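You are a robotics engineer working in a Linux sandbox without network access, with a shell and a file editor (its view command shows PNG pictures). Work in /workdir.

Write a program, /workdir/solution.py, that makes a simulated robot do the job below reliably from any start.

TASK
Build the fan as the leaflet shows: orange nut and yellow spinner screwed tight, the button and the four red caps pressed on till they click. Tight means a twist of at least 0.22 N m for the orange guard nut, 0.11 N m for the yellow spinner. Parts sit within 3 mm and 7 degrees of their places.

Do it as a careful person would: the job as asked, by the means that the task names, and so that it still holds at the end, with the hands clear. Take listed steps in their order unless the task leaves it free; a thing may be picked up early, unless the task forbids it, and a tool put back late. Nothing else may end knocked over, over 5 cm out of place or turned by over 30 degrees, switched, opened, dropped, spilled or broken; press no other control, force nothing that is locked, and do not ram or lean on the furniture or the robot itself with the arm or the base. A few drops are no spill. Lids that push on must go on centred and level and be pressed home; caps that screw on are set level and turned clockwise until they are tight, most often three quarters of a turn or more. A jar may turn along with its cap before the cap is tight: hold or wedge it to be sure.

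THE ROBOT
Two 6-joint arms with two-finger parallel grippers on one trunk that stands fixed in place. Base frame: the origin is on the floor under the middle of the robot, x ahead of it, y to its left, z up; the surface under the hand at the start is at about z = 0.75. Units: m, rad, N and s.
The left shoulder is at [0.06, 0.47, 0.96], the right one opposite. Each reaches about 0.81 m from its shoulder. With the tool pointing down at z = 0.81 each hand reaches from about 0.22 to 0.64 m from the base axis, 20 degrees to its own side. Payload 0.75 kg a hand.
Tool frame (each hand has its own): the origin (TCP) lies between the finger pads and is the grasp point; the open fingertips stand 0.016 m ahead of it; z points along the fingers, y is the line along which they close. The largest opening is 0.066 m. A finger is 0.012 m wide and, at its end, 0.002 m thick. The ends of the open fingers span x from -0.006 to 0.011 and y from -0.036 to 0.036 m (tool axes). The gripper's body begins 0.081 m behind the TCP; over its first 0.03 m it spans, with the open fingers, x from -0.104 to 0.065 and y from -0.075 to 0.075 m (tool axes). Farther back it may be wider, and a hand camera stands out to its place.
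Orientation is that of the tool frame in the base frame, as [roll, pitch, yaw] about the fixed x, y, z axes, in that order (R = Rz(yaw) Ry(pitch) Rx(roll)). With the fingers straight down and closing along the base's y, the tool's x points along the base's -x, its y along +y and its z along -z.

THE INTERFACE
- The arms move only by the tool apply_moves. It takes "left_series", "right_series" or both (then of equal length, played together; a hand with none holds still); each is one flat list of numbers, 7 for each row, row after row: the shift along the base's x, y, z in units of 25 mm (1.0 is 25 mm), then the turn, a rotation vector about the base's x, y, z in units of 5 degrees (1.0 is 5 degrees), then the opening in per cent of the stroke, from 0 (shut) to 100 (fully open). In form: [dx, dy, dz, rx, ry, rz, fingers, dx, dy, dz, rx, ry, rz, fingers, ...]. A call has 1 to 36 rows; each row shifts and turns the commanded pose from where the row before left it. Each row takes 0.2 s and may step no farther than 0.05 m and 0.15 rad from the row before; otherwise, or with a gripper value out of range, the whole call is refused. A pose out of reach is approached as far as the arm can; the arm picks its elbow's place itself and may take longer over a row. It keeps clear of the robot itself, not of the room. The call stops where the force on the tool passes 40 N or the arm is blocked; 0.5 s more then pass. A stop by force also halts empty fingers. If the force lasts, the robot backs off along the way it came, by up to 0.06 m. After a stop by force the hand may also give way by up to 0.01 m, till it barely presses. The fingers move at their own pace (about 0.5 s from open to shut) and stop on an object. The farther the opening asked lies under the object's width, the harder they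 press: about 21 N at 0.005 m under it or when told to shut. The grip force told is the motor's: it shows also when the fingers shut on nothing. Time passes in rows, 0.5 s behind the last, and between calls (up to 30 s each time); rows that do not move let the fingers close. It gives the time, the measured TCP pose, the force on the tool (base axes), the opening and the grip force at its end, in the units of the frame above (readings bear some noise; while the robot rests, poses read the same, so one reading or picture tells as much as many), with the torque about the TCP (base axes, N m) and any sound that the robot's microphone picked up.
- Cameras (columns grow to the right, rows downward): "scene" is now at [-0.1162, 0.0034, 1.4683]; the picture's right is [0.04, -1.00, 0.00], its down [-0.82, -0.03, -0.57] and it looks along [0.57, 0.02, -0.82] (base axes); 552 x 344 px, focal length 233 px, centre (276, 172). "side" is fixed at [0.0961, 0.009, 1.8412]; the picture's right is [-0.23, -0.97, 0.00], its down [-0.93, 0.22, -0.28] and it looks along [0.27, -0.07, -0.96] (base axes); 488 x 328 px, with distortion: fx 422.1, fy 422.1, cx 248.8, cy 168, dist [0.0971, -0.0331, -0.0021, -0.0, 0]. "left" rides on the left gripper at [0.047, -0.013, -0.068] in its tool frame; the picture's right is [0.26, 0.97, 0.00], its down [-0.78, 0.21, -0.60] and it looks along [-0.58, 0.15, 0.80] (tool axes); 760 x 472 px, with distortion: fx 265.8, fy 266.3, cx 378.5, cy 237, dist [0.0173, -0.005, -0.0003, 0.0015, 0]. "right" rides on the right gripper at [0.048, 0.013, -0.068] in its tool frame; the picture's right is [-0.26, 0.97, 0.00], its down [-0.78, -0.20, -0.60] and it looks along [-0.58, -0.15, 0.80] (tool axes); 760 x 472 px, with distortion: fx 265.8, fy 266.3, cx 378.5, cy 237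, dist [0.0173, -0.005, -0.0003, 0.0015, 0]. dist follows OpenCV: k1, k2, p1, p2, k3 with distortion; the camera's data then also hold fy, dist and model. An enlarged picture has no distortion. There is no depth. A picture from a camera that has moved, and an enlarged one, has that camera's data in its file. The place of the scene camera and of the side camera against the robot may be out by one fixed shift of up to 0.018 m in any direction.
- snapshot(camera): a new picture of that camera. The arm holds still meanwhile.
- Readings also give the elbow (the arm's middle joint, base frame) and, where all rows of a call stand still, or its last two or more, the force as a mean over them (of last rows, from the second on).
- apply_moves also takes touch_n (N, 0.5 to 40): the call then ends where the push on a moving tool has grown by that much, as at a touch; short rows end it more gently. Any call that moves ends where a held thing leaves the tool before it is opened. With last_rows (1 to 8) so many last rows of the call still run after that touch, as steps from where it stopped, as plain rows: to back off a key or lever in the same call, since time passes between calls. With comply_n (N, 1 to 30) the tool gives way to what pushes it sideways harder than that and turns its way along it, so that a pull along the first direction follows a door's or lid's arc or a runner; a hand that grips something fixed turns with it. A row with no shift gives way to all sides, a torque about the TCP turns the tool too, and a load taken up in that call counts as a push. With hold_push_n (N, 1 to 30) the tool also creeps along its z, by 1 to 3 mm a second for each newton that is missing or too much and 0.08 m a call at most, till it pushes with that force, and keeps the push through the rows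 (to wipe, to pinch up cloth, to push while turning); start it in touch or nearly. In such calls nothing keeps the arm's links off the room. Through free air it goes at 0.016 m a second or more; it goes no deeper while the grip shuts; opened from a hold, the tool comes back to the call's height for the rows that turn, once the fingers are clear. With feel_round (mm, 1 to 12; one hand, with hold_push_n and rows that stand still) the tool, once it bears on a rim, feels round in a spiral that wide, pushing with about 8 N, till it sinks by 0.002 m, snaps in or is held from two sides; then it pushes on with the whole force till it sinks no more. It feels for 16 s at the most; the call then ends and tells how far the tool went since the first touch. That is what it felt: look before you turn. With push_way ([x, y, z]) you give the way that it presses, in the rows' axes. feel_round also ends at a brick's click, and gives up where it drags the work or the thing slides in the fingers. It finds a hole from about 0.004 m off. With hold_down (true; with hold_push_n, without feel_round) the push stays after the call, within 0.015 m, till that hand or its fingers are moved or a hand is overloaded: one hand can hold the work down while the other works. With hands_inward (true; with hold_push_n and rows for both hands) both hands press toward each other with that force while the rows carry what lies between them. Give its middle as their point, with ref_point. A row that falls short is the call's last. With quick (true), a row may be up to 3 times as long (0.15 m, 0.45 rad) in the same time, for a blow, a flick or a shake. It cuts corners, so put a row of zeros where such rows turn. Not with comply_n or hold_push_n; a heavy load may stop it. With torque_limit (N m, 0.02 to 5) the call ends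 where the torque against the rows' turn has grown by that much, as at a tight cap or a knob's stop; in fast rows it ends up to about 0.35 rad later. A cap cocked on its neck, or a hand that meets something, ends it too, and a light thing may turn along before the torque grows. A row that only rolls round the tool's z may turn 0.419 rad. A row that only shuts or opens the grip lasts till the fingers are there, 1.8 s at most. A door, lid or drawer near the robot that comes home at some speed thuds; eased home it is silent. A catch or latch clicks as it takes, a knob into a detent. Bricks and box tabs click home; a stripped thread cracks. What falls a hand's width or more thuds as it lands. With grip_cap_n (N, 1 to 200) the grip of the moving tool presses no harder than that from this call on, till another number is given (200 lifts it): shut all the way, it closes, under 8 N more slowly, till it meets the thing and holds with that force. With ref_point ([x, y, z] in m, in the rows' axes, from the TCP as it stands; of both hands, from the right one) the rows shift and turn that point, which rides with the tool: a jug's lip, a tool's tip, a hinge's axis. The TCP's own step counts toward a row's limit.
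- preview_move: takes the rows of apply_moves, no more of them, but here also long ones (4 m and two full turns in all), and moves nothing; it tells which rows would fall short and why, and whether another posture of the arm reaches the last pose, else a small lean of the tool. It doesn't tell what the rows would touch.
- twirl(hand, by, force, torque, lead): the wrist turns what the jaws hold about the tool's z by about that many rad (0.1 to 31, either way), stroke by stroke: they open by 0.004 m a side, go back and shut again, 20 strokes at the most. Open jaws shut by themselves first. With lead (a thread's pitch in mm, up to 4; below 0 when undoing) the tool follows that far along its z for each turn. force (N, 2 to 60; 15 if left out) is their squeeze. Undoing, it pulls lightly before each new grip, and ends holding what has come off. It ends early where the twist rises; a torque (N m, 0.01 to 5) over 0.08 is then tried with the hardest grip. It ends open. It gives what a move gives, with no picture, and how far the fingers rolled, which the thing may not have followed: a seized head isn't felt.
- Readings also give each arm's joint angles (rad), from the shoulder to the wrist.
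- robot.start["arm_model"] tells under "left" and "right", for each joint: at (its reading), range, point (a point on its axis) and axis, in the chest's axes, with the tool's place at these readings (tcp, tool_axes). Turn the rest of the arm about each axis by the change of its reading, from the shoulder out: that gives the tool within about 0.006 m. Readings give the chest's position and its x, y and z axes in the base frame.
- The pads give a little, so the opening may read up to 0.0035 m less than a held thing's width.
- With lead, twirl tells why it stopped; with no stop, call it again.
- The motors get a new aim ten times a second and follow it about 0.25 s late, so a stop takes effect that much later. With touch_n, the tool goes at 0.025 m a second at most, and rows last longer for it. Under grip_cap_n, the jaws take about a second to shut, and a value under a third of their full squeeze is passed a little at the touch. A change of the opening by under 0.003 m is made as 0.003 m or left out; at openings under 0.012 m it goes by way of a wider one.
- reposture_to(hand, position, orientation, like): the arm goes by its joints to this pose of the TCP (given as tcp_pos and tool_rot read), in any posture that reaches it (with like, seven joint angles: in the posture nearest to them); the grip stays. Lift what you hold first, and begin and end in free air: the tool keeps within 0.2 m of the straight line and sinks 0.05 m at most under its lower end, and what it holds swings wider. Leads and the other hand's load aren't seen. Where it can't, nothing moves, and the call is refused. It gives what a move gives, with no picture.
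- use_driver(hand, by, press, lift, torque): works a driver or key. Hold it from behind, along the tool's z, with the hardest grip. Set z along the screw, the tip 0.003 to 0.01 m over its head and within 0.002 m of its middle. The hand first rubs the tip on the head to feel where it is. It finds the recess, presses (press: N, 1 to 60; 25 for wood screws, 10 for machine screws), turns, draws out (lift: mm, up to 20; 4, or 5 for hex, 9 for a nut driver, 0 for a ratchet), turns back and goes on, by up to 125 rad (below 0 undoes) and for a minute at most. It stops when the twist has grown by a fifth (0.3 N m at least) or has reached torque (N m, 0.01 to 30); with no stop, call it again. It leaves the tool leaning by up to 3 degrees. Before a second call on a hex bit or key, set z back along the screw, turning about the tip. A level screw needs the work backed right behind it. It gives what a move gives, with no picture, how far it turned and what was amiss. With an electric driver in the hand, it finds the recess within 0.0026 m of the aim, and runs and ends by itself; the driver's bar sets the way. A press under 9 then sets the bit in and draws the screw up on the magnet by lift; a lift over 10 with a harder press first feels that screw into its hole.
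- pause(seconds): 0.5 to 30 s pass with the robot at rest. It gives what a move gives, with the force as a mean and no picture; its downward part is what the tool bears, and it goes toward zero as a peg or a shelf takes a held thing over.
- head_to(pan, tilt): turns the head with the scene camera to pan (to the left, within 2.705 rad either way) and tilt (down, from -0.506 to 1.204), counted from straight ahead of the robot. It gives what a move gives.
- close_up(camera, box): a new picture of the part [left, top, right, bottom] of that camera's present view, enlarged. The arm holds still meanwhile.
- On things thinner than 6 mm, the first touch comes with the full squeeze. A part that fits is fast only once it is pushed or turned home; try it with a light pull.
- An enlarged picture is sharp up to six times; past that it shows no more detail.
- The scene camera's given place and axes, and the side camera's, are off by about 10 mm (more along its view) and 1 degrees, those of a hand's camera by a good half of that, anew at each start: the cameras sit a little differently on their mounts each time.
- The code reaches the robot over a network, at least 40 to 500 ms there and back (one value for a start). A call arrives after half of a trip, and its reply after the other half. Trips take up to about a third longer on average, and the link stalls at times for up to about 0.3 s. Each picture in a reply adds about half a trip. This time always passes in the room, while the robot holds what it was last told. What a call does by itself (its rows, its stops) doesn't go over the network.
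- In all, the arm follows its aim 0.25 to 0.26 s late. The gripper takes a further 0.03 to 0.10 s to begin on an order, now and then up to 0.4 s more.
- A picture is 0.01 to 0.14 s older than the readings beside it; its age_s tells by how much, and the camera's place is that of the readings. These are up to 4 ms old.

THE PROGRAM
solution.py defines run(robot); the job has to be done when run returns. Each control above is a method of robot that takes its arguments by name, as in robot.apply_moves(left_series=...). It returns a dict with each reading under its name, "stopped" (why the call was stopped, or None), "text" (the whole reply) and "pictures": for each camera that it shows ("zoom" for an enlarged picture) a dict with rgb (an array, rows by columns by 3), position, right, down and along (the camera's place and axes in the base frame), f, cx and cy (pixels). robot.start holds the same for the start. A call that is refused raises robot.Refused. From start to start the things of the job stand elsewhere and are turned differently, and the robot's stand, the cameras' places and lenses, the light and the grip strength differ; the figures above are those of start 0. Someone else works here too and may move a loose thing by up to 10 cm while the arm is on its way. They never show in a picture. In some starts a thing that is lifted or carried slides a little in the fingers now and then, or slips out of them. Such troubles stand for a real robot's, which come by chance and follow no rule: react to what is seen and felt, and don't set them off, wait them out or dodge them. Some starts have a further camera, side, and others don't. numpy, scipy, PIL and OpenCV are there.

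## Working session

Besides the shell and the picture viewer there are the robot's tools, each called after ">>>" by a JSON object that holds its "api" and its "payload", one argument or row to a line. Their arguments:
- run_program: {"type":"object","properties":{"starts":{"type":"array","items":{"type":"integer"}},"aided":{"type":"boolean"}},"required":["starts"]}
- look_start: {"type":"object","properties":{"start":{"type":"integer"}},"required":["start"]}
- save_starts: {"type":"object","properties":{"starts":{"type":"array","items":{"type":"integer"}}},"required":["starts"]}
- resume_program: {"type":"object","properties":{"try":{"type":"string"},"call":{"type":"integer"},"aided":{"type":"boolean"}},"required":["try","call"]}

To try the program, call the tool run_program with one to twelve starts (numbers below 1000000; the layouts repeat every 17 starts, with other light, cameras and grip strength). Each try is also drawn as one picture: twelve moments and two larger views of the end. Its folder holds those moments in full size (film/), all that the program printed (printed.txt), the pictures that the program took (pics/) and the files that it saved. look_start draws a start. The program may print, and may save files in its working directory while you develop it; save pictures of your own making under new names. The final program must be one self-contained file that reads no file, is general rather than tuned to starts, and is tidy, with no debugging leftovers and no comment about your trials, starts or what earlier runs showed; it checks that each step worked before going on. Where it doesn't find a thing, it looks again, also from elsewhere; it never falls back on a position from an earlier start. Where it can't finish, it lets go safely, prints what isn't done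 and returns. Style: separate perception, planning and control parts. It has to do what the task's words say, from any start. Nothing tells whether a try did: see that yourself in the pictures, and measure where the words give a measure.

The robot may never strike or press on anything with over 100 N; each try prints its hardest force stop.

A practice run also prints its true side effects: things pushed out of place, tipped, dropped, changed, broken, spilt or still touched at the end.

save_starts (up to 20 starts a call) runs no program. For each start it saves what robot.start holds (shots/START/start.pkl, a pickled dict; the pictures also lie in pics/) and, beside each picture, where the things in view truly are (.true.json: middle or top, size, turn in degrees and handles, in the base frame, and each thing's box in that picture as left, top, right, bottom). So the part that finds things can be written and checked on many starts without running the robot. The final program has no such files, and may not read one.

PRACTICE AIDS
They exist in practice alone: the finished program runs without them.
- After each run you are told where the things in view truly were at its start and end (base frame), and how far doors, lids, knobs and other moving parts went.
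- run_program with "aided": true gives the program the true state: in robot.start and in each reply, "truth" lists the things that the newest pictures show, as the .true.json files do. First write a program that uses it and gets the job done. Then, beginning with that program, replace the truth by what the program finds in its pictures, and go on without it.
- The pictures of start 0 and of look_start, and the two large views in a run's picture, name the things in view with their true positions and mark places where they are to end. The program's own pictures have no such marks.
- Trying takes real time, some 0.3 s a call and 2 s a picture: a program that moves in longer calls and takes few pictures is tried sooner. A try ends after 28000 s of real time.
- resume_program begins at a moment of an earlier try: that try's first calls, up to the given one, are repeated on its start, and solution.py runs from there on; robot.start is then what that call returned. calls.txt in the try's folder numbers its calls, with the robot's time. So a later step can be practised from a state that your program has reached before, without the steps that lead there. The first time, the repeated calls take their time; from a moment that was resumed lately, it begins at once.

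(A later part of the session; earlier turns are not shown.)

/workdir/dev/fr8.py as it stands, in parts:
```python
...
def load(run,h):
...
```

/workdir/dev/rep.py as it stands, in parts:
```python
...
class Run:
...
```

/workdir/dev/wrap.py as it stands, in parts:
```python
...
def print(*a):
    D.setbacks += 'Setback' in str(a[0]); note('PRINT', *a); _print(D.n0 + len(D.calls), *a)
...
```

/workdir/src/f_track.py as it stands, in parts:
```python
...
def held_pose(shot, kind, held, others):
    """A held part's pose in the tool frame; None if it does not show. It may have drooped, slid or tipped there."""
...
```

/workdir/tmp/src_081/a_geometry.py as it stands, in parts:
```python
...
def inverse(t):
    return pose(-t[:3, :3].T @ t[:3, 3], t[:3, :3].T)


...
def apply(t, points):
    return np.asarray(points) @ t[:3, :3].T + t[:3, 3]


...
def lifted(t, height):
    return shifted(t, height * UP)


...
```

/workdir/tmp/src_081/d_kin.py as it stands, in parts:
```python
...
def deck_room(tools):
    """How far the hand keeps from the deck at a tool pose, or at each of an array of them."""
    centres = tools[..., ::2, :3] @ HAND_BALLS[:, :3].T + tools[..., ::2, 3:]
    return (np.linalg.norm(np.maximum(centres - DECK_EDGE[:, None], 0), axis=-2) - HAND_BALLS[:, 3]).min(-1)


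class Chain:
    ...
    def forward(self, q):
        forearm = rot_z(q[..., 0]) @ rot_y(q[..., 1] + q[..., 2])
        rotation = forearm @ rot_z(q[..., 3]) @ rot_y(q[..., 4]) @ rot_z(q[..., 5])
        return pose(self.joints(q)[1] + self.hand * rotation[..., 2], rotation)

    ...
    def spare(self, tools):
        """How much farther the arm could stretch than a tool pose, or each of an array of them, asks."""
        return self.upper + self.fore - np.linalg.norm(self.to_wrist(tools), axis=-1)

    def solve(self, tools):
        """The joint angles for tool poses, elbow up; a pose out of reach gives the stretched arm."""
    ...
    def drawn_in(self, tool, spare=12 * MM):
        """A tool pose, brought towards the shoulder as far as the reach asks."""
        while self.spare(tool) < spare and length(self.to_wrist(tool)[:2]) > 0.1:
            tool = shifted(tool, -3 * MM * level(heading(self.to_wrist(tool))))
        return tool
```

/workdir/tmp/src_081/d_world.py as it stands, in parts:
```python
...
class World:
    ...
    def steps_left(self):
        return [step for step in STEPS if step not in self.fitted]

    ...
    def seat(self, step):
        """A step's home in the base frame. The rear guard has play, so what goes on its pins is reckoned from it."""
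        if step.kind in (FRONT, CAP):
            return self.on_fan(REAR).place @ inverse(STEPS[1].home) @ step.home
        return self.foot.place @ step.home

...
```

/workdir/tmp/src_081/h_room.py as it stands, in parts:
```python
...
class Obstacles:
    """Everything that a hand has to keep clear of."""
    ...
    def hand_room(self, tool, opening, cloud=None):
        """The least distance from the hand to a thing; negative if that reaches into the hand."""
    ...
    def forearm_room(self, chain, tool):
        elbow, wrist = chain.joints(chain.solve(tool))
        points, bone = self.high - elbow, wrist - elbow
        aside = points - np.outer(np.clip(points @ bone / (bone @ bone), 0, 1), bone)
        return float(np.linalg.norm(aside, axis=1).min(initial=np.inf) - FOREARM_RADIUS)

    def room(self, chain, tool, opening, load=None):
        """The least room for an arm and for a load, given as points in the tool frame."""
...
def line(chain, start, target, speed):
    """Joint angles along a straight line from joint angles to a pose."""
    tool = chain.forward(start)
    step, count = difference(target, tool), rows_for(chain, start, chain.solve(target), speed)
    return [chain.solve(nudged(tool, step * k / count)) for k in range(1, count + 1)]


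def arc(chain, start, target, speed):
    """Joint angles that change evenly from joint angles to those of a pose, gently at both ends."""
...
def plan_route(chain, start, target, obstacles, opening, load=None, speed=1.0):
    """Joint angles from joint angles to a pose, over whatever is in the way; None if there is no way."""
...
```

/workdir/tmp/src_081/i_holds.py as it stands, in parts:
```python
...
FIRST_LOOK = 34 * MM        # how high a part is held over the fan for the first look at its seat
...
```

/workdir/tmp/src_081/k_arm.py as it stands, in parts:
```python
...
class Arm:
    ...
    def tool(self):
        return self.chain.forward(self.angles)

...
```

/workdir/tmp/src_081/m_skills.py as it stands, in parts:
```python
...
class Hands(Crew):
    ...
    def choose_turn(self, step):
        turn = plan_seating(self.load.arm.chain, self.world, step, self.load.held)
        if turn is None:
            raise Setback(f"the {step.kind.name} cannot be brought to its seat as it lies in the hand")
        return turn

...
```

```bash
cd /workdir && cat > tmp/t98.py <<'E'
exec(open('/workdir/dev/rep.py').read())
import sys
r=Run(sys.argv[1]); c=int(sys.argv[2])
j,shot=r.shot(c); w=j.world; load=j.load; arm=load.arm
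load.held=held_pose(shot,load.kind,load.held,w.parts)
step=w.steps_left[0]
turn=j.choose_turn(step)
target=arm.chain.drawn_in(lifted(w.seat(step)@turn, step.over+FIRST_LOOK)@inverse(load.held))
print('start',arm.tool[:3,3]*1e3,arm.angles); print('target',target[:3,3]*1e3,arm.chain.solve(target), 'spare',arm.chain.spare(target))
ob=Obstacles(w); ch=arm.chain; op=arm.opening; L=load.cloud
print('end rooms',[ob.room(ch,t,op,L)*1e3 for t in (arm.tool,target)])
print(plan_route(ch,arm.angles,target,ob,op,L,.7) is not None)
ends=[ch.forward(arm.angles),target]
for height in np.arange(min(e[2,3] for e in ends),1.16,.025):
    first,last=(ch.drawn_in(lifted(end,height-end[2,3])) if end[2,3]<height else None for end in ends)
    path=[arm.angles]
    if first is not None: path+=line(ch,arm.angles,first,.49)
    n1=len(path)
    path+=arc(ch,path[-1],target if last is None else last,.7); n2=len(path)
    if last is not None: path+=line(ch,path[-1],target,.49)
    rooms=[ob.room(ch,ch.forward(q),op,L)*1e3 for q in path]; k=int(np.argmin(rooms)); t=ch.forward(path[k]); pts=apply(t,L)
    print(round(height,3),n1,n2,len(path),'min',k,round(rooms[k],1),t[:3,3]*1e3,'hand %.0f fore %.0f deck %.0f load %.0f'%(ob.hand_room(t,op)*1e3,ob.forearm_room(ch,t)*1e3,deck_room(t)*1e3,ob.tree.query(pts)[0].min()*1e3), ob.tree.data[ob.tree.query(pts)[1][np.argmin(ob.tree.query(pts)[0])]]*1e3)
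print(w.board[:3,3])
E
python tmp/t98.py 081_start98 644; grep -h -B3 "no free way" runs/0{60_start13,69_start67,69_start70,72_start81}/trace.txt | cut -c1-150
```

```text
start [ 483.018 -138.238  909.307] [ 0.567  0.727  0.987  0.268  1.464 -1.723]
target [ 370.458  -17.943 1021.703] [ 0.927  0.517  0.978  0.118  1.402 -0.474] spare 0.04568955548410558
end rooms [np.float64(4.102549886808197), 25.0]
False
0.909 1 20 20 min 3 0.2 [ 470.84  -119.033  924.211] hand 25 fore 189 deck 264 load 0 [ 401.747 -114.049  894.076]
0.934 4 23 23 min 8 0.2 [ 459.606 -104.558  955.06 ] hand 25 fore 209 deck 263 load 0 [453.31  -19.371 894.318]
0.959 6 25 25 min 3 0.5 [ 483.018 -138.238  939.307] hand 25 fore 210 deck 282 load 0 [ 406.094 -109.324  897.134]
0.984 10 28 28 min 4 0.4 [ 483.018 -138.238  942.641] hand 25 fore 213 deck 283 load 0 [ 406.091 -109.328  900.184]
1.009 14 32 32 min 7 0.5 [ 483.018 -138.238  963.154] hand 25 fore 228 deck 291 load 1 [ 402.911 -108.536  900.183]
1.034 14 32 34 min 5 0.5 [ 479.125 -140.718  957.384] hand 25 fore 225 deck 285 load 1 [ 383.463 -105.172  894.173]
1.059 15 33 39 min 4 0.4 [ 477.234 -141.922  952.165] hand 25 fore 221 deck 281 load 0 [ 400.195 -100.948  888.656]
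1.084 15 33 45 min 3 0.5 [ 475.969 -142.728  946.807] hand 25 fore 217 deck 278 load 1 [ 398.646 -114.178  889.473]
1.109 16 34 47 min 3 0.4 [ 473.403 -144.363  949.307] hand 25 fore 219 deck 277 load 0 [405.984 -93.026 885.902]
1.134 18 36 49 min 1 0.4 [ 479.297 -140.608  922.543] hand 25 fore 198 deck 273 load 0 [ 406.928 -119.675  889.473]
1.159 20 37 50 min 1 0.7 [ 478.756 -140.953  922.465] hand 25 fore 197 deck 272 load 1 [429.618 -83.249 888.696]
[0.44  0.16  0.757]
 666    ->  held [11.3 -0.1 57.7] [ -7.9   0.1 -56.8] o 38.6 
 666  -> True  
 666 bring_home front guard
 666 PRINT Setback: the right hand finds no free way.
--
 507    ->  held [-5.9 -0.2 24.1] [ 40.1  -1.2 -40.9] o 26.2 
 507  -> True  
 507 bring_home spinner
 507 PRINT Setback: the right hand finds no free way.
--
 705    ->  held [10.3  0.2 61.5] [ -8.2  -0.1 -56.7] o 38.5 
 705  -> True  
 705 bring_home front guard
 705 PRINT Setback: the right hand finds no free way.
--
 641    ->  held [26.7 -1.7 55.9] [-27.1   2.1 -50.5] o 38.5 
 641  -> True  
 641 bring_home front guard
 641 PRINT Setback: the right hand finds no free way.
```

```bash
cd /workdir && cat dev/tight.py | head -30; python dev/tight.py $(ls runs | grep ^081_) 2>&1 | cut -c1-220 | head -40
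```

```text
exec(open('/workdir/dev/rep.py').read())
for name in sys.argv[1:]:
    r=Run(name); C=r.L['calls']; out=name[-7:]; seq=[]; total=0; idles=[]
    def tw(rep,s):
        R=Rotation.from_euler('xyz',rep[s+'_tool_rot']).as_matrix(); return -R[:,2]@rep[s+'_torque']
    for i,(n,k,rep) in enumerate(C):
        s=next((s for s in ('left','right') if s+'_series' in k),None)
        if not s: continue
        rows=np.array(k[s+'_series']).reshape(-1,7); roll=-rows[:,5].sum()*5*DEG
        pure=np.abs(rows[:,:3]).max()==0 and abs(roll)>.02
        if pure and rows[0,6]==0:
            total+=roll
            if 'torque_limit' in k:
                if rep['stopped']: out+=' STOP@%d'%(i+1)
            else: seq.append(tw(rep,s))
        elif pure and abs(roll-.15)<.01: idles.append(tw(rep,s))
        elif not pure and np.abs(rows[:,:3]).max()>0 and seq and seq[-1]-np.median(idles)>.2:
            out+='\n   %d total %.1f idle %.2f last %s'%(i+1,total,np.median(idles),' '.join('%.0f'%(100*(x-np.median(idles))) for x in seq[-14:])); seq=[]; total=0; idles=[]
    print(out)
tart100
   356 total 39.3 idle 0.08 last 17 17 21 15 19 20 20 24 29 2 4 1 36 39
   599 total 44.1 idle 0.08 last 7 3 5 4 1 6 13 16 13 16 18 19 21 23
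tart101
tart102
   456 total 44.6 idle 0.11 last 17 16 18 16 23 24 28 22 13 13 31 35 35 38
   610 total 37.8 idle 0.12 last 9 10 10 9 13 4 11 13 17 18 17 22 17 22
tart103
   427 total 39.4 idle 0.08 last 5 9 10 16 10 22 21 19 22 24 28 34 36 40
   613 total 40.9 idle 0.09 last 1 3 -1 -2 5 5 7 13 16 12 17 20 24 23
tart104
   455 total 38.3 idle 0.10 last 15 17 18 23 22 18 25 10 15 12 30 33 36 39
   647 total 38.8 idle 0.10 last 5 9 12 11 14 7 18 14 20 14 19 20 13 22
tart105
   394 total 38.3 idle 0.10 last 9 14 15 14 12 16 19 23 27 26 30 34 41 43
   573 total 38.5 idle 0.09 last 0 0 4 1 7 14 12 14 1 15 15 17 20 20
tart106
   467 total 38.9 idle 0.10 last 7 7 13 15 18 17 22 22 24 24 29 30 38 40
   625 total 37.8 idle 0.09 last -0 1 1 6 1 4 10 17 13 16 17 16 26 20
start95
   506 total 38.2 idle 0.09 last 23 14 26 23 32 29 30 33 35 32 -4 40 19 43
   684 total 39.0 idle 0.09 last 7 4 4 7 4 14 14 11 12 5 16 18 21 23
start96
   362 total 37.7 idle 0.11 last 4 10 15 15 20 25 20 19 26 31 32 11 39 38
   521 total 38.6 idle 0.10 last 2 1 2 3 4 8 3 8 1 8 17 17 23 22
start97
   413 total 39.0 idle 0.10 last 10 10 13 22 18 17 22 25 28 29 32 33 39 44
   573 total 38.6 idle 0.10 last 4 1 2 9 6 14 13 16 14 17 17 24 9 22
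start98
   440 total 38.8 idle 0.10 last 22 22 26 22 23 23 25 30 24 29 31 29 38 43
   618 total 37.8 idle 0.11 last 0 -1 1 1 -0 3 14 12 14 18 17 23 19 24
start99
   296 total 38.2 idle 0.09 last 17 18 23 26 26 26 19 33 33 32 35 21 37 47
   461 total 37.7 idle 0.10 last 5 10 11 13 11 15 18 18 15 23 19 14 22 24
```

```bash
cd /workdir && cat src/a_geometry.py src/k_arm.py
```

```text
"""Builds the desk fan as its leaflet shows.

The file has four parts: geometry and part shapes, perception, planning and control.
Lengths are in metres and angles in radians; a pose is a 4 x 4 matrix.
"""
import contextlib
import functools
import itertools
from dataclasses import dataclass, field, replace

import cv2
import numpy as np
from scipy import fft, ndimage
from scipy.spatial import cKDTree
from scipy.spatial.transform import Rotation

# ======================================================================================
# Geometry
# ======================================================================================

MM = 1e-3
DEG = np.pi / 180
UP = np.array([0.0, 0.0, 1.0])


def unit(v):
    v = np.asarray(v, float)
    return v / np.maximum(np.linalg.norm(v, axis=-1, keepdims=True), 1e-12)


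def length(v):
    return float(np.linalg.norm(v))


def shortfall(value, ample):
    """By what share a value falls short of an ample one."""
    return np.maximum(0, 1 - value / ample)


def heading(v):
    return float(np.arctan2(v[1], v[0]))


def level(angle):
    """The horizontal unit vector with this heading, or one for each of an array of headings."""
    return rot_z(angle)[..., 0]


def rot(vector):
    return cv2.Rodrigues(np.asarray(vector, float))[0]


def rotvec(matrix):
    return Rotation.from_matrix(matrix[:3, :3]).as_rotvec()


def rot_about(axis, angle):
    """The rotation about the x, y or z axis (0, 1 or 2) by an angle, or by each of an array of angles."""
    matrix, i, j = np.zeros((*np.shape(angle), 3, 3)), (axis + 1) % 3, (axis + 2) % 3
    matrix[..., axis, axis], matrix[..., i, i], matrix[..., j, i] = 1, np.cos(angle), np.sin(angle)
    matrix[..., j, j], matrix[..., i, j] = matrix[..., i, i], -matrix[..., j, i]
    return matrix


def rot_y(angle):
    return rot_about(1, angle)


def rot_z(angle):
    return rot_about(2, angle)


def rot_between(a, b):
    """The smallest rotation that takes the direction a to the direction b."""
    axis = np.cross(a, b)
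    if length(axis) < 1e-9:
        axis = np.cross(a, [0.6, 0.8, 0])
    return rot(unit(axis) * angle_between(a, b))


def angle_between(a, b):
    return float(np.arctan2(length(np.cross(a, b)), np.dot(a, b)))


def pose(position=(0, 0, 0), rotation=np.eye(3)):
    """A pose, or an array of poses from an array of rotations."""
    t = np.zeros((*rotation.shape[:-2], 4, 4))
    t[..., :3, :3], t[..., :3, 3], t[..., 3, 3] = rotation, position, 1
    return t


def inverse(t):
    return pose(-t[:3, :3].T @ t[:3, 3], t[:3, :3].T)


def squared(t):
    """The pose with the rounding errors taken out of its rotation."""
    return pose(t[:3, 3], rot(rotvec(t)))


def apply(t, points):
    return np.asarray(points) @ t[:3, :3].T + t[:3, 3]


def nudged(t, step):
    """The pose shifted by step[:3] and turned about its own origin by step[3:], in the outer frame."""
    return pose(t[:3, 3] + step[:3], rot(step[3:]) @ t[:3, :3])


def shifted(t, shift):
    return pose(shift) @ t


def lifted(t, height):
    return shifted(t, height * UP)


def backed(t, distance):
    """The pose drawn back along its own z."""
    return t @ pose(-distance * UP)


def turns_about_z(angles):
    return pose(rotation=rot_z(angles))


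def difference(a, b):
    """The step that nudges the pose b to the pose a."""
    return np.r_[a[:3, 3] - b[:3, 3], rotvec(a[:3, :3] @ b[:3, :3].T)]


def tilt_of(t):
    return angle_between(t[:3, 2], UP)


def righted(t):
    """The pose with its z turned straight up."""
    return pose(t[:3, 3], rot_between(t[:3, 2], UP) @ t[:3, :3])

# ======================================================================================
# Control: the arms
# ======================================================================================

READING_NOISE = np.repeat([0.07 * MM, 1.2e-3], 3)
JOINT_NOISE = 0.5e-3
ROW_UNITS = np.repeat([25 * MM, 5 * DEG], 3)
ROW_TIME, MOST_ROWS = 0.2, 36


class Setback(Exception):
    """Something did not go as planned; the caller may look again and retry."""


class Link:
    """Passes calls to the robot, keeps its newest readings and counts the clicks that it hears."""

    def __init__(self, robot):
        self.robot, self.readings, self.clicks = robot, robot.start, 0

    def call(self, name, **arguments):
        try:
            reply = getattr(self.robot, name)(**arguments)
        except self.robot.Refused as refusal:
            raise Setback(f"{name} was refused: {refusal}") from None
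        if "left_tcp_pos" in reply:
            self.readings = reply
        self.clicks += any(sound in str(reply.get("heard")) for sound in ("snap", "click"))
        return reply


class Arm:
    """Moves one hand. Poses given to it and by it are true ones: the readings with their errors taken out."""

    def __init__(self, link, side):
        self.link, self.side = link, side
        self.chain = Chain(link.readings, side)
        self.lens = Lens(inverse(self.read_tool()) @ View(link.readings["pictures"][side]).told, self.chain)
        self.fingers = self.opening
        self.lose_aim()

    def reading(self, name):
        return self.link.readings[f"{self.side}_{name}"]

    def read_tool(self):
        return pose(self.reading("tcp_pos"), Rotation.from_euler("xyz", self.reading("tool_rot")).as_matrix())

    def read_angles(self):
        """The joint readings, made finer by the tool's readings."""
        coarse = self.chain.signs * np.array(self.reading("joint angles"))[Chain.MOVING]
        slope = self.chain.jacobian(coarse) / READING_NOISE[:, None]
        miss = difference(self.read_tool(), self.chain.forward(coarse)) / READING_NOISE
        return coarse + np.linalg.solve(slope.T @ slope + np.eye(6) / JOINT_NOISE ** 2, slope.T @ miss)

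    @property
    def angles(self):
        return self.read_angles() + self.chain.errors

    @property
    def tool(self):
        return self.chain.forward(self.angles)

    @property
    def opening(self):
        return self.reading("opening")

    @property
    def twist(self):
        """The torque against a clockwise turn of the hand, with the wrist's friction in it."""
        return -float(self.read_tool()[:3, 2] @ self.reading("torque"))

    def resistance(self, way):
        """The force against a move along a way, with the joints' friction in it."""
        return -float(way @ self.reading("ft_force"))

    @property
    def drift(self):
        """How far the hand will stray outwards on its way down, until the elbow has overcome its friction."""
        torque = -self.chain.jacobian(self.angles, -self.chain.hand * UP)[:3, 2] @ self.reading("ft_force")
        return np.clip(1.5 - 1.4 * torque, 0, 3.5) * MM * level(self.angles[0])

    def lose_aim(self):
        """Falls back on an estimate of the aimed pose, which the robot has set by itself."""
        self.lead = np.zeros(6)         # how far each joint's aim is ahead to overcome friction
        self.sag = self.chain.sag(self.angles)
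        self.aim, self.aim_known = self.chain.forward(self.read_angles() + self.sag), False

    def learn_aim(self):
        """Sets the aimed pose outright, so that it is known exactly."""
        if not self.aim_known:
            with contextlib.suppress(Setback):
                self.link.call("reposture_to", hand=self.side, position=self.aim[:3, 3].tolist(),
                               orientation=Rotation.from_matrix(self.aim[:3, :3]).as_euler("xyz").tolist(),
                               like=list(self.reading("joint angles")))
                self.aim_known = True

    def play(self, steps, **options):
        percent = float(np.clip(100 * self.fingers / FULL_OPENING, 0, 100))
        series = [float(x) for step in steps for x in (*(step / ROW_UNITS), percent)]
        return self.link.call("apply_moves", **{self.side + "_series": series}, **options)

    def send(self, steps, **options):
        """Plays steps of the aimed pose, one to a row."""
        reply = self.play(steps, **options)
        for step in steps:
            self.aim = nudged(self.aim, step)
        stopped = reply["stopped"] or ("out of reach" if "out of reach" in reply["text"] and np.any(steps) else None)
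        if stopped:
            self.chain.failed.append(self.chain.forward(self.chain.solve(self.aim) + self.chain.errors - self.sag))
            self.lose_aim()
            raise Setback(f"the {self.side} arm stopped: {stopped}")

    def push(self, force, seconds=1.6, **options):
        """Goes down until the hand bears on something with a force. It aims against its lean, as the wrist gives."""
        way = unit(-UP - self.tool[:3, 2] * [0.5, 0.5, 0])
        self.play([np.zeros(6)] * round(seconds / ROW_TIME), hold_push_n=force, push_way=way.tolist(), **options)
        self.lose_aim()

    def feel_in(self, force, radius=4 * MM):
        """Goes down onto a rim, feels round for the way in and then pushes on with a force."""
        self.push(force, 2 * ROW_TIME, feel_round=radius / MM)

    def shift_aim(self, step):
        count = int(np.ceil(max(length(step[:3]) / 0.01, length(step[3:]) / 0.05, 1e-3)))
        self.send([step / count] * count)

    def take_up(self, change, angles):
        slack = self.chain.slack(angles)
        self.lead = np.clip(self.lead + change, -slack, slack)

    def follow(self, path):
        """Runs through joint angles, one set to a row, leading each joint by its friction."""
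        for first in range(0, len(path), MOST_ROWS):
            previous, aims = self.angles, [self.chain.solve(self.aim)]
            self.sag = aims[0] - self.read_angles() - self.lead
            for angles in map(self.chain.confined, path[first:first + MOST_ROWS]):
                self.take_up(4 * (angles - previous), angles)
                self.sag = self.sag + self.chain.sag(angles) - self.chain.sag(previous)
                aims.append(angles - self.chain.errors + self.sag + self.lead)
                previous = angles
            poses = [self.chain.forward(aim) for aim in aims]
            self.send([difference(b, a) for a, b in zip(poses, poses[1:])])

    def move(self, target, speed=0.5):
        self.follow(line(self.chain, self.angles, target, speed))

    def roll_steps(self, angle):
        count = int(np.ceil(abs(angle) / 0.4))
        return [np.r_[0, 0, 0, self.aim[:3, 2] * angle / count]] * count

    def roll(self, angle):
        """Turns the last joint alone."""
        self.send(self.roll_steps(angle))

    def spin(self, angle, torque):
        """Rolls until the twist has grown by a torque. Tells whether the whole angle was made."""
        if self.play(self.roll_steps(angle), torque_limit=torque)["stopped"]:
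            self.lose_aim()
            return False
        self.aim = self.aim @ pose(rotation=rot_z(angle))
        return True

    def nudge(self, step):
        """Shifts the aimed pose by a small step, whatever the hand has reached."""
        before = self.angles
        asked = self.chain.solve(nudged(self.tool, step)) - before
        self.shift_aim(step)
        self.take_up(asked - (self.angles - before), before)

    def miss(self, target, point=np.zeros(3)):
        """How far a point that rides with the tool is from where a target pose would have it."""
        return apply(target, point) - apply(self.tool, point)

    def creep(self, target, point=np.zeros(3), way=-UP, press=10 * MM, onward=False):
        """Steps along a way to a pose, keeping a point that rides with the tool on its line.

        It ends early where the hand bears on something and has fallen behind its aim by press. Gives the distance
        that is left. Turns are kept small, since they move the point unless all joints follow. If the hand is to go
        onward from there, its drift is allowed for.
        """
        behind, trims = 0.0, 0
        while True:
            tool, miss = self.tool, self.miss(target, point) - onward * self.drift
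            here, left = apply(tool, point), miss @ way
            aside, there = miss - left * way, left < 0.8 * MM
            if there and (length(aside) < 1.2 * MM or trims == 3):
                return left
            if behind > np.interp(self.resistance(way), [5.9, 6, 12, 14], [2 * press, press, press, 2 * MM]):
                return left
            forward = 0.0 if there else np.clip(0.6 * left, 1.2 * MM, 4 * MM)
            turn = difference(target, tool)[3:]
            turn = np.clip(turn / 2, -0.35 * DEG, 0.35 * DEG) * (np.abs(turn) > np.array([0.7, 0.7, 0.15]) * DEG)
            turn[:2] *= left > 4 * MM
            self.nudge(np.r_[forward * way + 0.6 * aside - np.cross(turn, here - tool[:3, 3]), turn])
            behind, trims = max(0.0, behind + forward - (apply(self.tool, point) - here) @ way), trims + there

    def approach(self, target, point=np.zeros(3), way=-UP):
        """Comes to a pose along a way, the last part of it in small steps. Gives the distance that is left."""
        for distance in (36 * MM, 12 * MM):
            if self.miss(target, point) @ way > distance + 6 * MM:
                self.move(shifted(target, -distance * way))
        return self.creep(target, point, way)

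    def shuffle(self, axes, reach=6 * MM):
        """Works the aim to and fro along two level axes, so that a part that rests on an edge drops into place."""
        beats = [1, 1, -1, -1, -1, -1, 1, 1]
        self.send([np.r_[axes[:3, k] * beat * reach / 2, 0, 0, 0] for k in (0, 1, 0) for beat in beats])

    def ease(self):
        """Takes the push and the lead off the joints, so that the hand rests where it is."""
        if self.aim_known:
            self.lead = np.zeros(6)
            self.shift_aim(difference(self.chain.forward(self.read_angles() + self.sag), self.aim))
        else:
            self.lose_aim()
            self.learn_aim()

    def open_to(self, opening):
        self.fingers = opening
        self.send([np.zeros(6)] * 2)

    def shut(self):
        self.open_to(0.0)

    def holds(self, kind):
        return -5 * MM < self.opening - GRIPS[kind].width < 3 * MM and self.opening > 1 * MM
```

```bash
cd /workdir && cat src/e_vision.py src/f_search.py
```

```text
# ======================================================================================
# Perception: pictures, paints and the fitting of shapes to edges
# ======================================================================================

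MAT_COLOUR = np.array([85.0, 95.0, 103.0])
RIBBED = (ORANGE, YELLOW)       # the paints of the parts that have fine ribs, which their shapes leave out


class View:
    """A picture as a pinhole camera took it. Camera axes: x right, y down, z along the view."""

    def __init__(self, picture, gains=1.0):
        self.f, self.centre = picture["f"], np.array([picture["cx"], picture["cy"]]) - 0.5
        rgb = picture["rgb"]
        if "dist" in picture:
            lens = np.array([[self.f, 0, self.centre[0]], [0, picture["fy"], self.centre[1]], [0, 0, 1]])
            pinhole = lens.copy()
            pinhole[1, 1] = self.f
            maps = cv2.initUndistortRectifyMap(lens, np.asarray(picture["dist"], float), None, pinhole,
                                               rgb.shape[1::-1], cv2.CV_32F)
            rgb = cv2.remap(rgb, *maps, cv2.INTER_CUBIC, borderMode=cv2.BORDER_REPLICATE)
        self.rgb = (rgb * gains).astype(np.float32)
        self.size = np.array(rgb.shape[1::-1])
        axes = np.stack([picture["right"], picture["down"], picture["along"]], 1)
        self.told = pose(picture["position"], Rotation.from_matrix(axes).as_matrix())

    def project(self, points):
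        return points[..., :2] / np.maximum(points[..., 2:], 1e-4) * self.f + self.centre

    def rays(self, pixels):
        flat = (np.asarray(pixels, float) - self.centre) / self.f
        return np.concatenate([flat, np.ones_like(flat[..., :1])], -1)

    def inside(self, pixels, margin=0):
        return ((pixels >= margin) & (pixels <= self.size - 1 - margin)).all(-1)

    def box_around(self, points):
        """The box, shaped like the picture, that holds these points; no smaller than is worth enlarging."""
        pixels = self.project(points)
        low, high = pixels.min(0), pixels.max(0)
        half = np.clip(((high - low) / self.size).max(), 1 / 6, 0.99) * self.size / 2
        middle = np.clip((low + high) / 2, half, self.size - half)
        return [int(x) for x in (*(middle - half), *(middle + half))]

    def colours(self, pixels):
        """The colours at a two-dimensional array of pixels."""
        return cv2.remap(self.rgb, pixels.astype(np.float32), None, cv2.INTER_LINEAR,
                         borderMode=cv2.BORDER_REPLICATE)


def likeness(rgb, paint):
    """How much white-balanced colours look like a paint, from 0 to 1."""
    logs = np.log(rgb + 10)
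    u, v = logs[..., 0] - logs[..., 1], logs[..., 2] - logs[..., 1]
    if paint == GREEN:
        score = np.minimum((-u - 0.08) / 0.35, (0.04 - v) / 0.2)
    elif paint == BLUE:
        score = np.minimum((-u - 0.18) / 0.3, (v + 0.08) / 0.12)
    elif paint == RED:
        score = np.minimum((u - 0.28) / 0.4, (v + 0.6) / 0.25)
    elif paint == ORANGE:
        score = np.minimum((u - 0.3) / 0.17, (-v - 0.35) / 0.3)
    elif paint == YELLOW:
        score = np.minimum((-v - 0.45) / 0.35, (0.48 - u) / 0.12)
    elif paint == WOOD:
        score = np.minimum((u - 0.08) / 0.12, (-v - 0.15) / 0.15)
    elif paint == CREAM:
        light = rgb.mean(-1)
        score = np.maximum((light - 110) / 60, np.minimum((u - v + 0.1) / 0.18, (light - 40) / 30))
        score = np.minimum(score, (0.36 - np.hypot(u - 0.03, v + 0.05)) / 0.12)
    else:
        score = np.minimum((92 - rgb.max(-1)) / 45, (0.45 - np.hypot(u, v)) / 0.2)
    return np.clip(score, 0, 1)


def first_hits(rays, bodies):
    """The depth and paint of what each ray meets first among (mesh, pose in the camera) bodies."""
    depth, paint = np.full(len(rays), np.inf), np.full(len(rays), BACKDROP)
    rays32 = rays.astype(np.float32)
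    for mesh, place in bodies:
        eye = inverse(place)[:3, 3]
        facing = np.flatnonzero(np.sum((eye - mesh.centres) * mesh.normals, 1) > 0)
        quads = apply(place, mesh.points)[mesh.faces[facing]]
        walls = unit(np.cross(quads, np.roll(quads, -1, 1))).astype(np.float32)
        within = rays32 @ walls[:, 0].T <= 1e-6
        for k in (1, 2, 3):
            within &= rays32 @ walls[:, k].T <= 1e-6
        r, q = np.nonzero(within)
        normals = mesh.normals[facing[q]] @ place[:3, :3].T
        reach = np.sum(normals * quads[q, 0], 1) / np.minimum(np.sum(normals * rays[r], 1), -1e-9)
        reach[reach <= 0] = np.inf
        np.minimum.at(depth, r, reach)
        nearest = np.isfinite(reach) & (reach == depth[r])
        paint[r[nearest]] = mesh.paints[facing[q[nearest]]]
    return depth, paint


@dataclass
class Outline:
    """Points on the visible paint borders of a shape in one view."""
    view: View
    edges: np.ndarray       # the mesh edge of each point, running with the shape on its left
    along: np.ndarray       # where on that edge, from 0 to 1
    inner: np.ndarray       # the paint on the shape's side
    outer: np.ndarray       # the paint beyond

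    def locate(self, mesh, place):
        """The points in the camera frame, their pixels and the outward normals in the picture."""
        start, end = (apply(place, mesh.points[self.edges[:, k]]) for k in (0, 1))
        points = start + self.along[:, None] * (end - start)
        pixels = self.view.project(points)
        way = unit(self.view.project(points + 1e-4 * unit(end - start)) - pixels)
        return points, pixels, np.stack([-way[:, 1], way[:, 0]], 1)

    def only(self, keep):
        return Outline(self.view, self.edges[keep], self.along[keep], self.inner[keep], self.outer[keep])


def outline_of(view, mesh, place, others=(), most=500, gap=2.0):
    """Samples the borders of a shape that should show in a view, given the other bodies there."""
    eye = inverse(place)[:3, 3]
    facing = np.sum((eye - mesh.centres) * mesh.normals, 1) > 0
    edges = np.vstack([mesh.edges, mesh.edges[:, [1, 0, 3, 2]]])
    left, right = mesh.paints[edges[:, 2]], mesh.paints[edges[:, 3]]
    edges = edges[facing[edges[:, 2]] & (left != HIDDEN) & (~facing[edges[:, 3]] | (left < right))]
    ends = apply(place, mesh.points)[edges[:, :2]]
    pixels = view.project(ends)
    near = (ends[..., 2].min(1) > 0.01) & (pixels.max(1) > 0).all(1) & (pixels.min(1) < view.size).all(1)
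    edges, spans = edges[near], np.linalg.norm(pixels[near, 1] - pixels[near, 0], axis=1)
    total = np.r_[0, np.cumsum(spans)]
    marks = np.arange(0.5, total[-1], max(2.0, total[-1] / most))
    which = np.searchsorted(total, marks, side="right") - 1
    inner = mesh.paints[edges[which, 2]]
    outline = Outline(view, edges[which], (marks - total[which]) / spans[which], inner, inner)
    points, pixels, normals = outline.locate(mesh, place)
    probes = np.vstack([pixels - 0.3 * normals, pixels + gap * normals])
    depth, paint = (a.reshape(2, -1) for a in first_hits(view.rays(probes), [(mesh, place), *others]))
    outline.outer = paint[1]
    clear = (depth[1] > points[:, 2] - 2 * MM) & (paint[0] == inner)
    clear &= ~(np.isin(inner, (STEEL, CREAM)) & np.isin(paint[1], (STEEL, CREAM)))
    clear &= ~((inner == STEEL) & (paint[1] == BACKDROP))
    return outline.only(clear & (paint[1] != inner) & (paint[1] < FINGER) & view.inside(pixels, 3))


def find_edges(outline, pixels, normals, reach):
    """Searches across an outline; gives each edge's offset in pixels and how clear it is."""
    steps = np.arange(-reach - 5, reach + 6)
    line = pixels[:, None] + steps[None, :, None] * normals[:, None]
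    side = (normals[:, ::-1] * [1, -1])[:, None]
    rgb = sum(outline.view.colours(line + k * side) for k in (-1.2, 0, 1.2)) / 3
    belongs = np.zeros(rgb.shape[:2])
    for inner, outer in set(zip(outline.inner, outline.outer)):
        rows = (outline.inner == inner) & (outline.outer == outer)
        if inner in (DARK, FINGER) and outer in (BACKDROP, CREAM):
            belongs[rows] = -np.log(rgb[rows].max(-1) + 10) / 0.5
        elif inner in (CREAM, STEEL) and outer != BACKDROP:
            belongs[rows] = 1 - likeness(rgb[rows], outer)
        else:
            belongs[rows] = likeness(rgb[rows], inner)
    mean = (belongs[:, :-1] + belongs[:, 1:]) / 2
    fall = np.minimum(mean[:, 2:-7] - mean[:, 7:-2], 1) * outline.view.inside(line[:, 5:-5], 3)
    change = np.linalg.norm(rgb[:, 2:] - rgb[:, :-2], axis=2)
    near = steps[5:-5] / (reach + 1)
    best = np.argmax(fall * (1 - 0.5 * near ** 2) * np.sqrt(change[:, 4:-4]), 1)
    rows = np.arange(len(best))[:, None]
    window = best[:, None] + 5 + np.arange(-3, 4)
    contrast = rgb[rows[:, 0], window[:, -1]] - rgb[rows[:, 0], window[:, 0]]
    slope = np.einsum("nkc,nc->nk", rgb[rows, window + 1] - rgb[rows, window - 1], unit(contrast))
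    slope = np.maximum(slope - 0.3 * slope.max(1, keepdims=True), 0) + 1e-6
    offset = np.sum(slope * steps[window], 1) / slope.sum(1)
    return offset, np.clip((fall[rows[:, 0], best] - 0.2) / 0.4, 0, 1)


@dataclass
class Fit:
    """A shape's pose, and how well the pictures bear it out."""
    place: np.ndarray
    cover: np.ndarray       # the covariance of a step that nudges the pose
    share: float            # the share of the expected outline that was found in place
    count: int              # the number of outline points found in place

    def moved(self, frame):
        """The same fit in another frame, given the pose of its present frame in that one."""
        turn = np.kron(np.eye(2), frame[:3, :3])
        return Fit(frame @ self.place, turn @ self.cover @ turn.T, self.share, self.count)


def spread(shift, turn, axes=np.eye(3)):
    """A pose covariance from the standard deviations along and about axes, one for each or one for all."""
    roots = np.kron(np.eye(2), axes) * np.r_[np.ones(3) * shift, np.ones(3) * turn]
    return roots @ roots.T


def edge_terms(outline, mesh, place, targets):
    """How far an outline lies from its edges, the slope of that, and its noise, all in pixels."""
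    points, pixels, normals = outline.locate(mesh, place)
    scale = outline.view.f / points[:, 2]
    way = np.c_[normals, -np.sum(normals * points[:, :2], 1) / points[:, 2]] * scale[:, None]
    slope = np.c_[way, np.cross(points - place[:3, 3], way)]
    roughness = np.where(np.isin(outline.inner, RIBBED), 0.2 * MM, 0.07 * MM)
    return np.sum((targets - pixels) * normals, 1), slope, np.hypot(0.35, roughness * scale)


def fit_shape(views, mesh, guess, cover, others=(), reach=4 * MM, start=None):
    """Fits a shape to the edges in views taken from one place; the guess and its covariance are the prior.

    A seventh unknown lets all edges lie a little outside or inside the outline, so that size says little of range.
    """
    prior, place = np.eye(7), guess if start is None else start
    prior[:6, :6] = np.linalg.inv(cover)
    normal, swell, share, count = prior, 0.0, 0.0, 0
    reaches = [reach, reach] + [reach / 2 ** k for k in range(1, 6) if reach / 2 ** k > 0.6 * MM] + [0.6 * MM] * 2
    for reach in reaches:
        found = []
        for view in views:
            outline = outline_of(view, mesh, place, others)
            if len(outline.edges) > 5:
                points, pixels, normals = outline.locate(mesh, place)
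                span = int(np.clip(reach * view.f / np.median(points[:, 2]), 2, 70))
                offset, clear = find_edges(outline, pixels, normals, span)
                found.append((outline, pixels + offset[:, None] * normals, clear, np.full(len(clear), span)))
        if not found:
            return Fit(place, cover, 0.0, 0)
        clear, spans = (np.concatenate([f[k] for f in found]) for k in (2, 3))
        for narrowing in (1.0, 0.6, 0.35, 0.2, 0.2):
            terms = [edge_terms(outline, mesh, place, targets) for outline, targets, _, _ in found]
            miss, slope, noise = (np.concatenate(t) for t in zip(*terms))
            miss, slope = miss - swell * noise, np.c_[slope, noise]
            width = np.maximum(1.5 * noise, spans * narrowing * 0.5)
            weight = clear / (1 + (miss / width) ** 2) ** 2 / noise ** 2 * min(1, 120 / len(miss))
            normal = slope.T @ (slope * weight[:, None]) + prior
            step = np.linalg.solve(normal, slope.T @ (weight * miss) + prior @ np.r_[difference(guess, place), -swell])
            place, swell = nudged(place, step[:6]), swell + step[6]
        good = (clear > 0.3) & (np.abs(miss) < 3 * noise)
        share, count = float(good.mean()), int(good.sum())
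    return Fit(place, np.linalg.inv(normal)[:6, :6], share, count)


# ======================================================================================
# Perception: searching pictures for parts
# ======================================================================================

CELL = 2.5 * MM             # the grid on which pictures are laid out as seen from above
ALL_ROUND = np.arange(720) * 0.5 * DEG


@dataclass
class Shot:
    """Views taken from one place, the finer ones last."""
    views: list
    camera: np.ndarray      # the camera's pose in the base frame
    tool: np.ndarray        # the pose of the hand that carries the camera
    fingers: list           # that hand's (mesh, pose in the camera) bodies

    def colours(self, points):
        """The colours at a two-dimensional array of points, and whether each point is in sight."""
        points = apply(inverse(self.camera), points)
        rgb, seen = np.zeros(points.shape, np.float32), np.zeros(points.shape[:2], bool)
        for view in self.views:
            pixels = view.project(points)
            inside = view.inside(pixels) & (points[..., 2] > 0)
            rgb[inside], seen = view.colours(pixels)[inside], seen | inside
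        if self.fingers:
            rays = np.ones((*points[::3, ::3].shape[:2], 3))
            rays[..., :2] = points[::3, ::3, :2] / np.maximum(points[::3, ::3, 2:], 1e-4)
            hidden = np.isfinite(first_hits(rays.reshape(-1, 3), self.fingers)[0]).reshape(rays.shape[:2])
            seen &= np.kron(hidden, np.ones((3, 3)))[:seen.shape[0], :seen.shape[1]] == 0
        return rgb, seen

    def bodies(self, parts):
        """What may hide a thing: the fingers and these parts."""
        return self.fingers + [(part.kind.mesh, inverse(self.camera) @ part.place) for part in parts]


def level_grid(centre, half, cell=CELL):
    """A level grid of points around a centre; rows run along y and columns along x."""
    x, y = (cell * np.arange(-int(h / cell), int(h / cell) + 1) for h in half)
    return np.stack([*np.meshgrid(x, y), np.zeros((len(y), len(x)))], -1) + centre


def balanced(wanted, unwanted, strictness=1):
    return (wanted / wanted.sum() - strictness * unwanted / unwanted.sum()).astype(np.float32)


@functools.cache
def stencil_of(kind):
    """A part from above as (height, weights) layers: positive on its paint and negative around it."""
    mesh, middle = kind.mesh, int(kind.radius / CELL) + 6
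    top = np.full((2 * middle + 1,) * 2, -1.0, np.float32)
    fine = cv2.resize(top, None, fx=5, fy=5)
    for face in np.argsort(mesh.centres[:, 2]):
        if mesh.normals[face, 2] > 0.3:
            corners = (mesh.points[mesh.faces[face], :2] / CELL + middle) * 5 + 2
            height = mesh.centres[face, 2] if mesh.paints[face] == kind.paint else -1.0
            cv2.fillPoly(fine, [np.round(corners).astype(np.int32)], height)
    top = fine[2::5, 2::5]
    near, far = (cv2.dilate(top, cv2.getStructuringElement(cv2.MORPH_ELLIPSE, (size, size))) for size in (5, 11))
    weights = balanced(top >= 0, (near < 0) & (far >= 0), 2 if kind.paint == DARK else 1)
    heights = np.where(top >= 0, top, far)
    layers = np.where(weights != 0, np.floor(heights / (30 * MM)), -1)
    return [(float(np.median(heights[layers == k])), weights * (layers == k)) for k in np.unique(layers) if k >= 0]


def best_places(shot, stencil, paint, yaws, centre, half, cell=CELL):
    """Where a stencil matches a shot best, as (score, pose) pairs with the best first."""
    border = len(stencil[0][1]) // 2
    grid = level_grid(centre, np.add(half, (border + 0.5) * cell), cell)
    maps = []
    for height, _ in stencil:
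        rgb, seen = shot.colours(grid + height * UP)
        if paint == DARK and seen.any():
            rgb *= max(1.0, MAT_COLOUR.max() / (np.median(rgb[seen].max(-1)) + 1))
        maps.append((likeness(rgb, paint) * seen).astype(np.float32))
    scores = []
    for yaw in yaws:
        turn = cv2.getRotationMatrix2D((border, border), -yaw / DEG, 1)
        scores.append(sum(cv2.matchTemplate(picture, cv2.warpAffine(weights, turn, weights.shape), cv2.TM_CCORR)
                          for picture, (_, weights) in zip(maps, stencil)))
    best, which = np.max(scores, 0), np.argmax(scores, 0)
    rows, columns = np.nonzero((best == cv2.dilate(best, np.ones((7, 7)))) & (best > 0.1))
    found = [(float(best[r, c]), pose(grid[r + border, c + border], rot_z(yaws[which[r, c]])))
             for r, c in zip(rows, columns)]
    return sorted(found, key=lambda pair: -pair[0])


def search(shot, kind, centre, half, yaws=None):
    """The places in a level rectangle where an upright part seems to stand."""
    if yaws is None:
        yaws = np.arange(0, kind.period, 8 * MM / kind.radius) if kind.period else [0.0]
    return best_places(shot, stencil_of(kind), kind.paint, yaws, centre, half)


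def find_board(shot):
    """The board's pose: a rectangle with no bare wood in it and bare wood all round it."""
    cell, band = 5 * MM, 30 * MM
    outside = (np.abs(level_grid(np.zeros(3), [BOARD_HALF[1] + 3 * band] * 2, cell)[..., :2]) - BOARD_HALF).max(-1)
    weights = balanced((outside > 0) & (outside < band), (outside <= 0) & (outside > -band))
    found = best_places(shot, [(0.0, weights)], WOOD, np.arange(-16, 16.5) * DEG, WORK_PLACE, (0.2, 0.3), cell)
    return found[0][1] if found and found[0][0] > 0.3 else None


def white_balance(shot, centre, half, parts=()):
    """The gains that give the bare mat in a level rectangle its true colour."""
    grid = level_grid(centre, half, 2 * CELL)
    rgb, bare = shot.colours(grid)
    for part in parts:
        bare &= np.linalg.norm(grid[..., :2] - part.place[:2, 3], axis=-1) > part.kind.radius + 20 * MM
    if bare.sum() < 100:
        return np.ones(3)
    blueness = rgb[bare, 2] / (rgb[bare, 0] + 1)        # wood is far less blue than the mat in any light
    return MAT_COLOUR / np.median(rgb[bare][blueness > 0.66 * np.percentile(blueness, 70)], 0)


def rings_on(place, radii, heights):
    """Points all round a part's axis, a row for each radius and height in millimetres."""
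    return apply(place, (np.reshape(radii, (-1, 1, 1)) * level(ALL_ROUND) + np.reshape(heights, (-1, 1, 1)) * UP) * MM)


def lug_votes(shot, place, radii, turns, others):
    """How much green a shot shows at the lugs of the guards, for each of these turns about their axis."""
    points = rings_on(place, radii, 41)
    rgb, seen = shot.colours(points)
    rays = apply(inverse(shot.camera), points).reshape(-1, 3)
    seen &= np.isinf(first_hits(rays / rays[:, 2:], shot.bodies([Part(DRUM, place), *others]))[0]).reshape(seen.shape)
    votes = (np.minimum(3 * likeness(rgb, GREEN) + likeness(rgb, RED) - 1, 1) * seen).sum(0)
    return shortfall(np.abs((ALL_ROUND - turns[:, None]) % (np.pi / 2) - PIN_ANGLES[0]), 7 * DEG) @ votes


def rear_turn(shot, place, others):
    """The turn about its axis that brings the rear guard's lugs to where a shot shows them."""
    turns = ALL_ROUND[:180] - np.pi / 4
    return turns[np.argmax(lug_votes(shot, place, (96, 99, 102), turns, others) - 15 * np.abs(turns))]


def front_turn(shot, place, others):
    """The turn about its axis that brings the front guard to where a shot shows it; None if its wires do not show.

    The wires tell the turn finely, but only up to the step from one wire to the next. The lugs settle the rest.
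    """
    radii = np.array([32, 38, 44, 50])
    rgb, seen = shot.colours(rings_on(place, radii, 43.5 - radii / 8))
    light, gap = np.log(rgb.min(-1) + 10), len(ALL_ROUND) // WIRES // 2
    seen &= np.roll(seen, gap + 3, 1) & np.roll(seen, -gap - 3, 1)
    darker = np.clip((np.roll(light, gap, 1) + np.roll(light, -gap, 1)) / 2 - light, -0.3, 0.3)
    wave = np.mean(darker * seen * np.exp(1j * WIRES * ALL_ROUND))
    if abs(wave) < 0.03:
        return None
    turns = (np.angle(wave) + 2 * np.pi * np.arange(-WIRES // 8, WIRES // 8)) / WIRES
    rear = [part for part in others if part.kind is REAR]
    votes = lug_votes(shot, place @ pose(-38 * MM * UP), (94, 95, 103, 104), turns, rear)
    return turns[np.argmax(np.maximum(votes, votes / 4) - 100 * np.abs(turns))]


def measure_with(shot, kind, guess, others, cover, reach):
    """Fits a part near a guess that has this covariance. All is in the base frame."""
    near = [part for part in others if length((part.place - guess)[:3, 3]) < part.kind.radius + kind.radius + 0.12]
    prior = Fit(guess, cover, 0.0, 0).moved(inverse(shot.camera))
    fit = fit_shape(shot.views, kind.mesh, prior.place, prior.cover, shot.bodies(near), reach).moved(shot.camera)
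    if kind is FRONT:       # its outline says little about its turn
        unturned = pose(fit.place[:3, 3], rot_between(guess[:3, 2], fit.place[:3, 2]) @ guess[:3, :3])
        turn = front_turn(shot, unturned, near)
        fit.place = fit.place if turn is None else unturned @ turns_about_z(turn)
    return fit


def measure(shot, kind, guess, others, shift, turn, reach=4 * MM):
    """Fits a part near a guess that is good to a shift and a turn."""
    return measure_with(shot, kind, guess, others, spread(shift, turn), reach)
```

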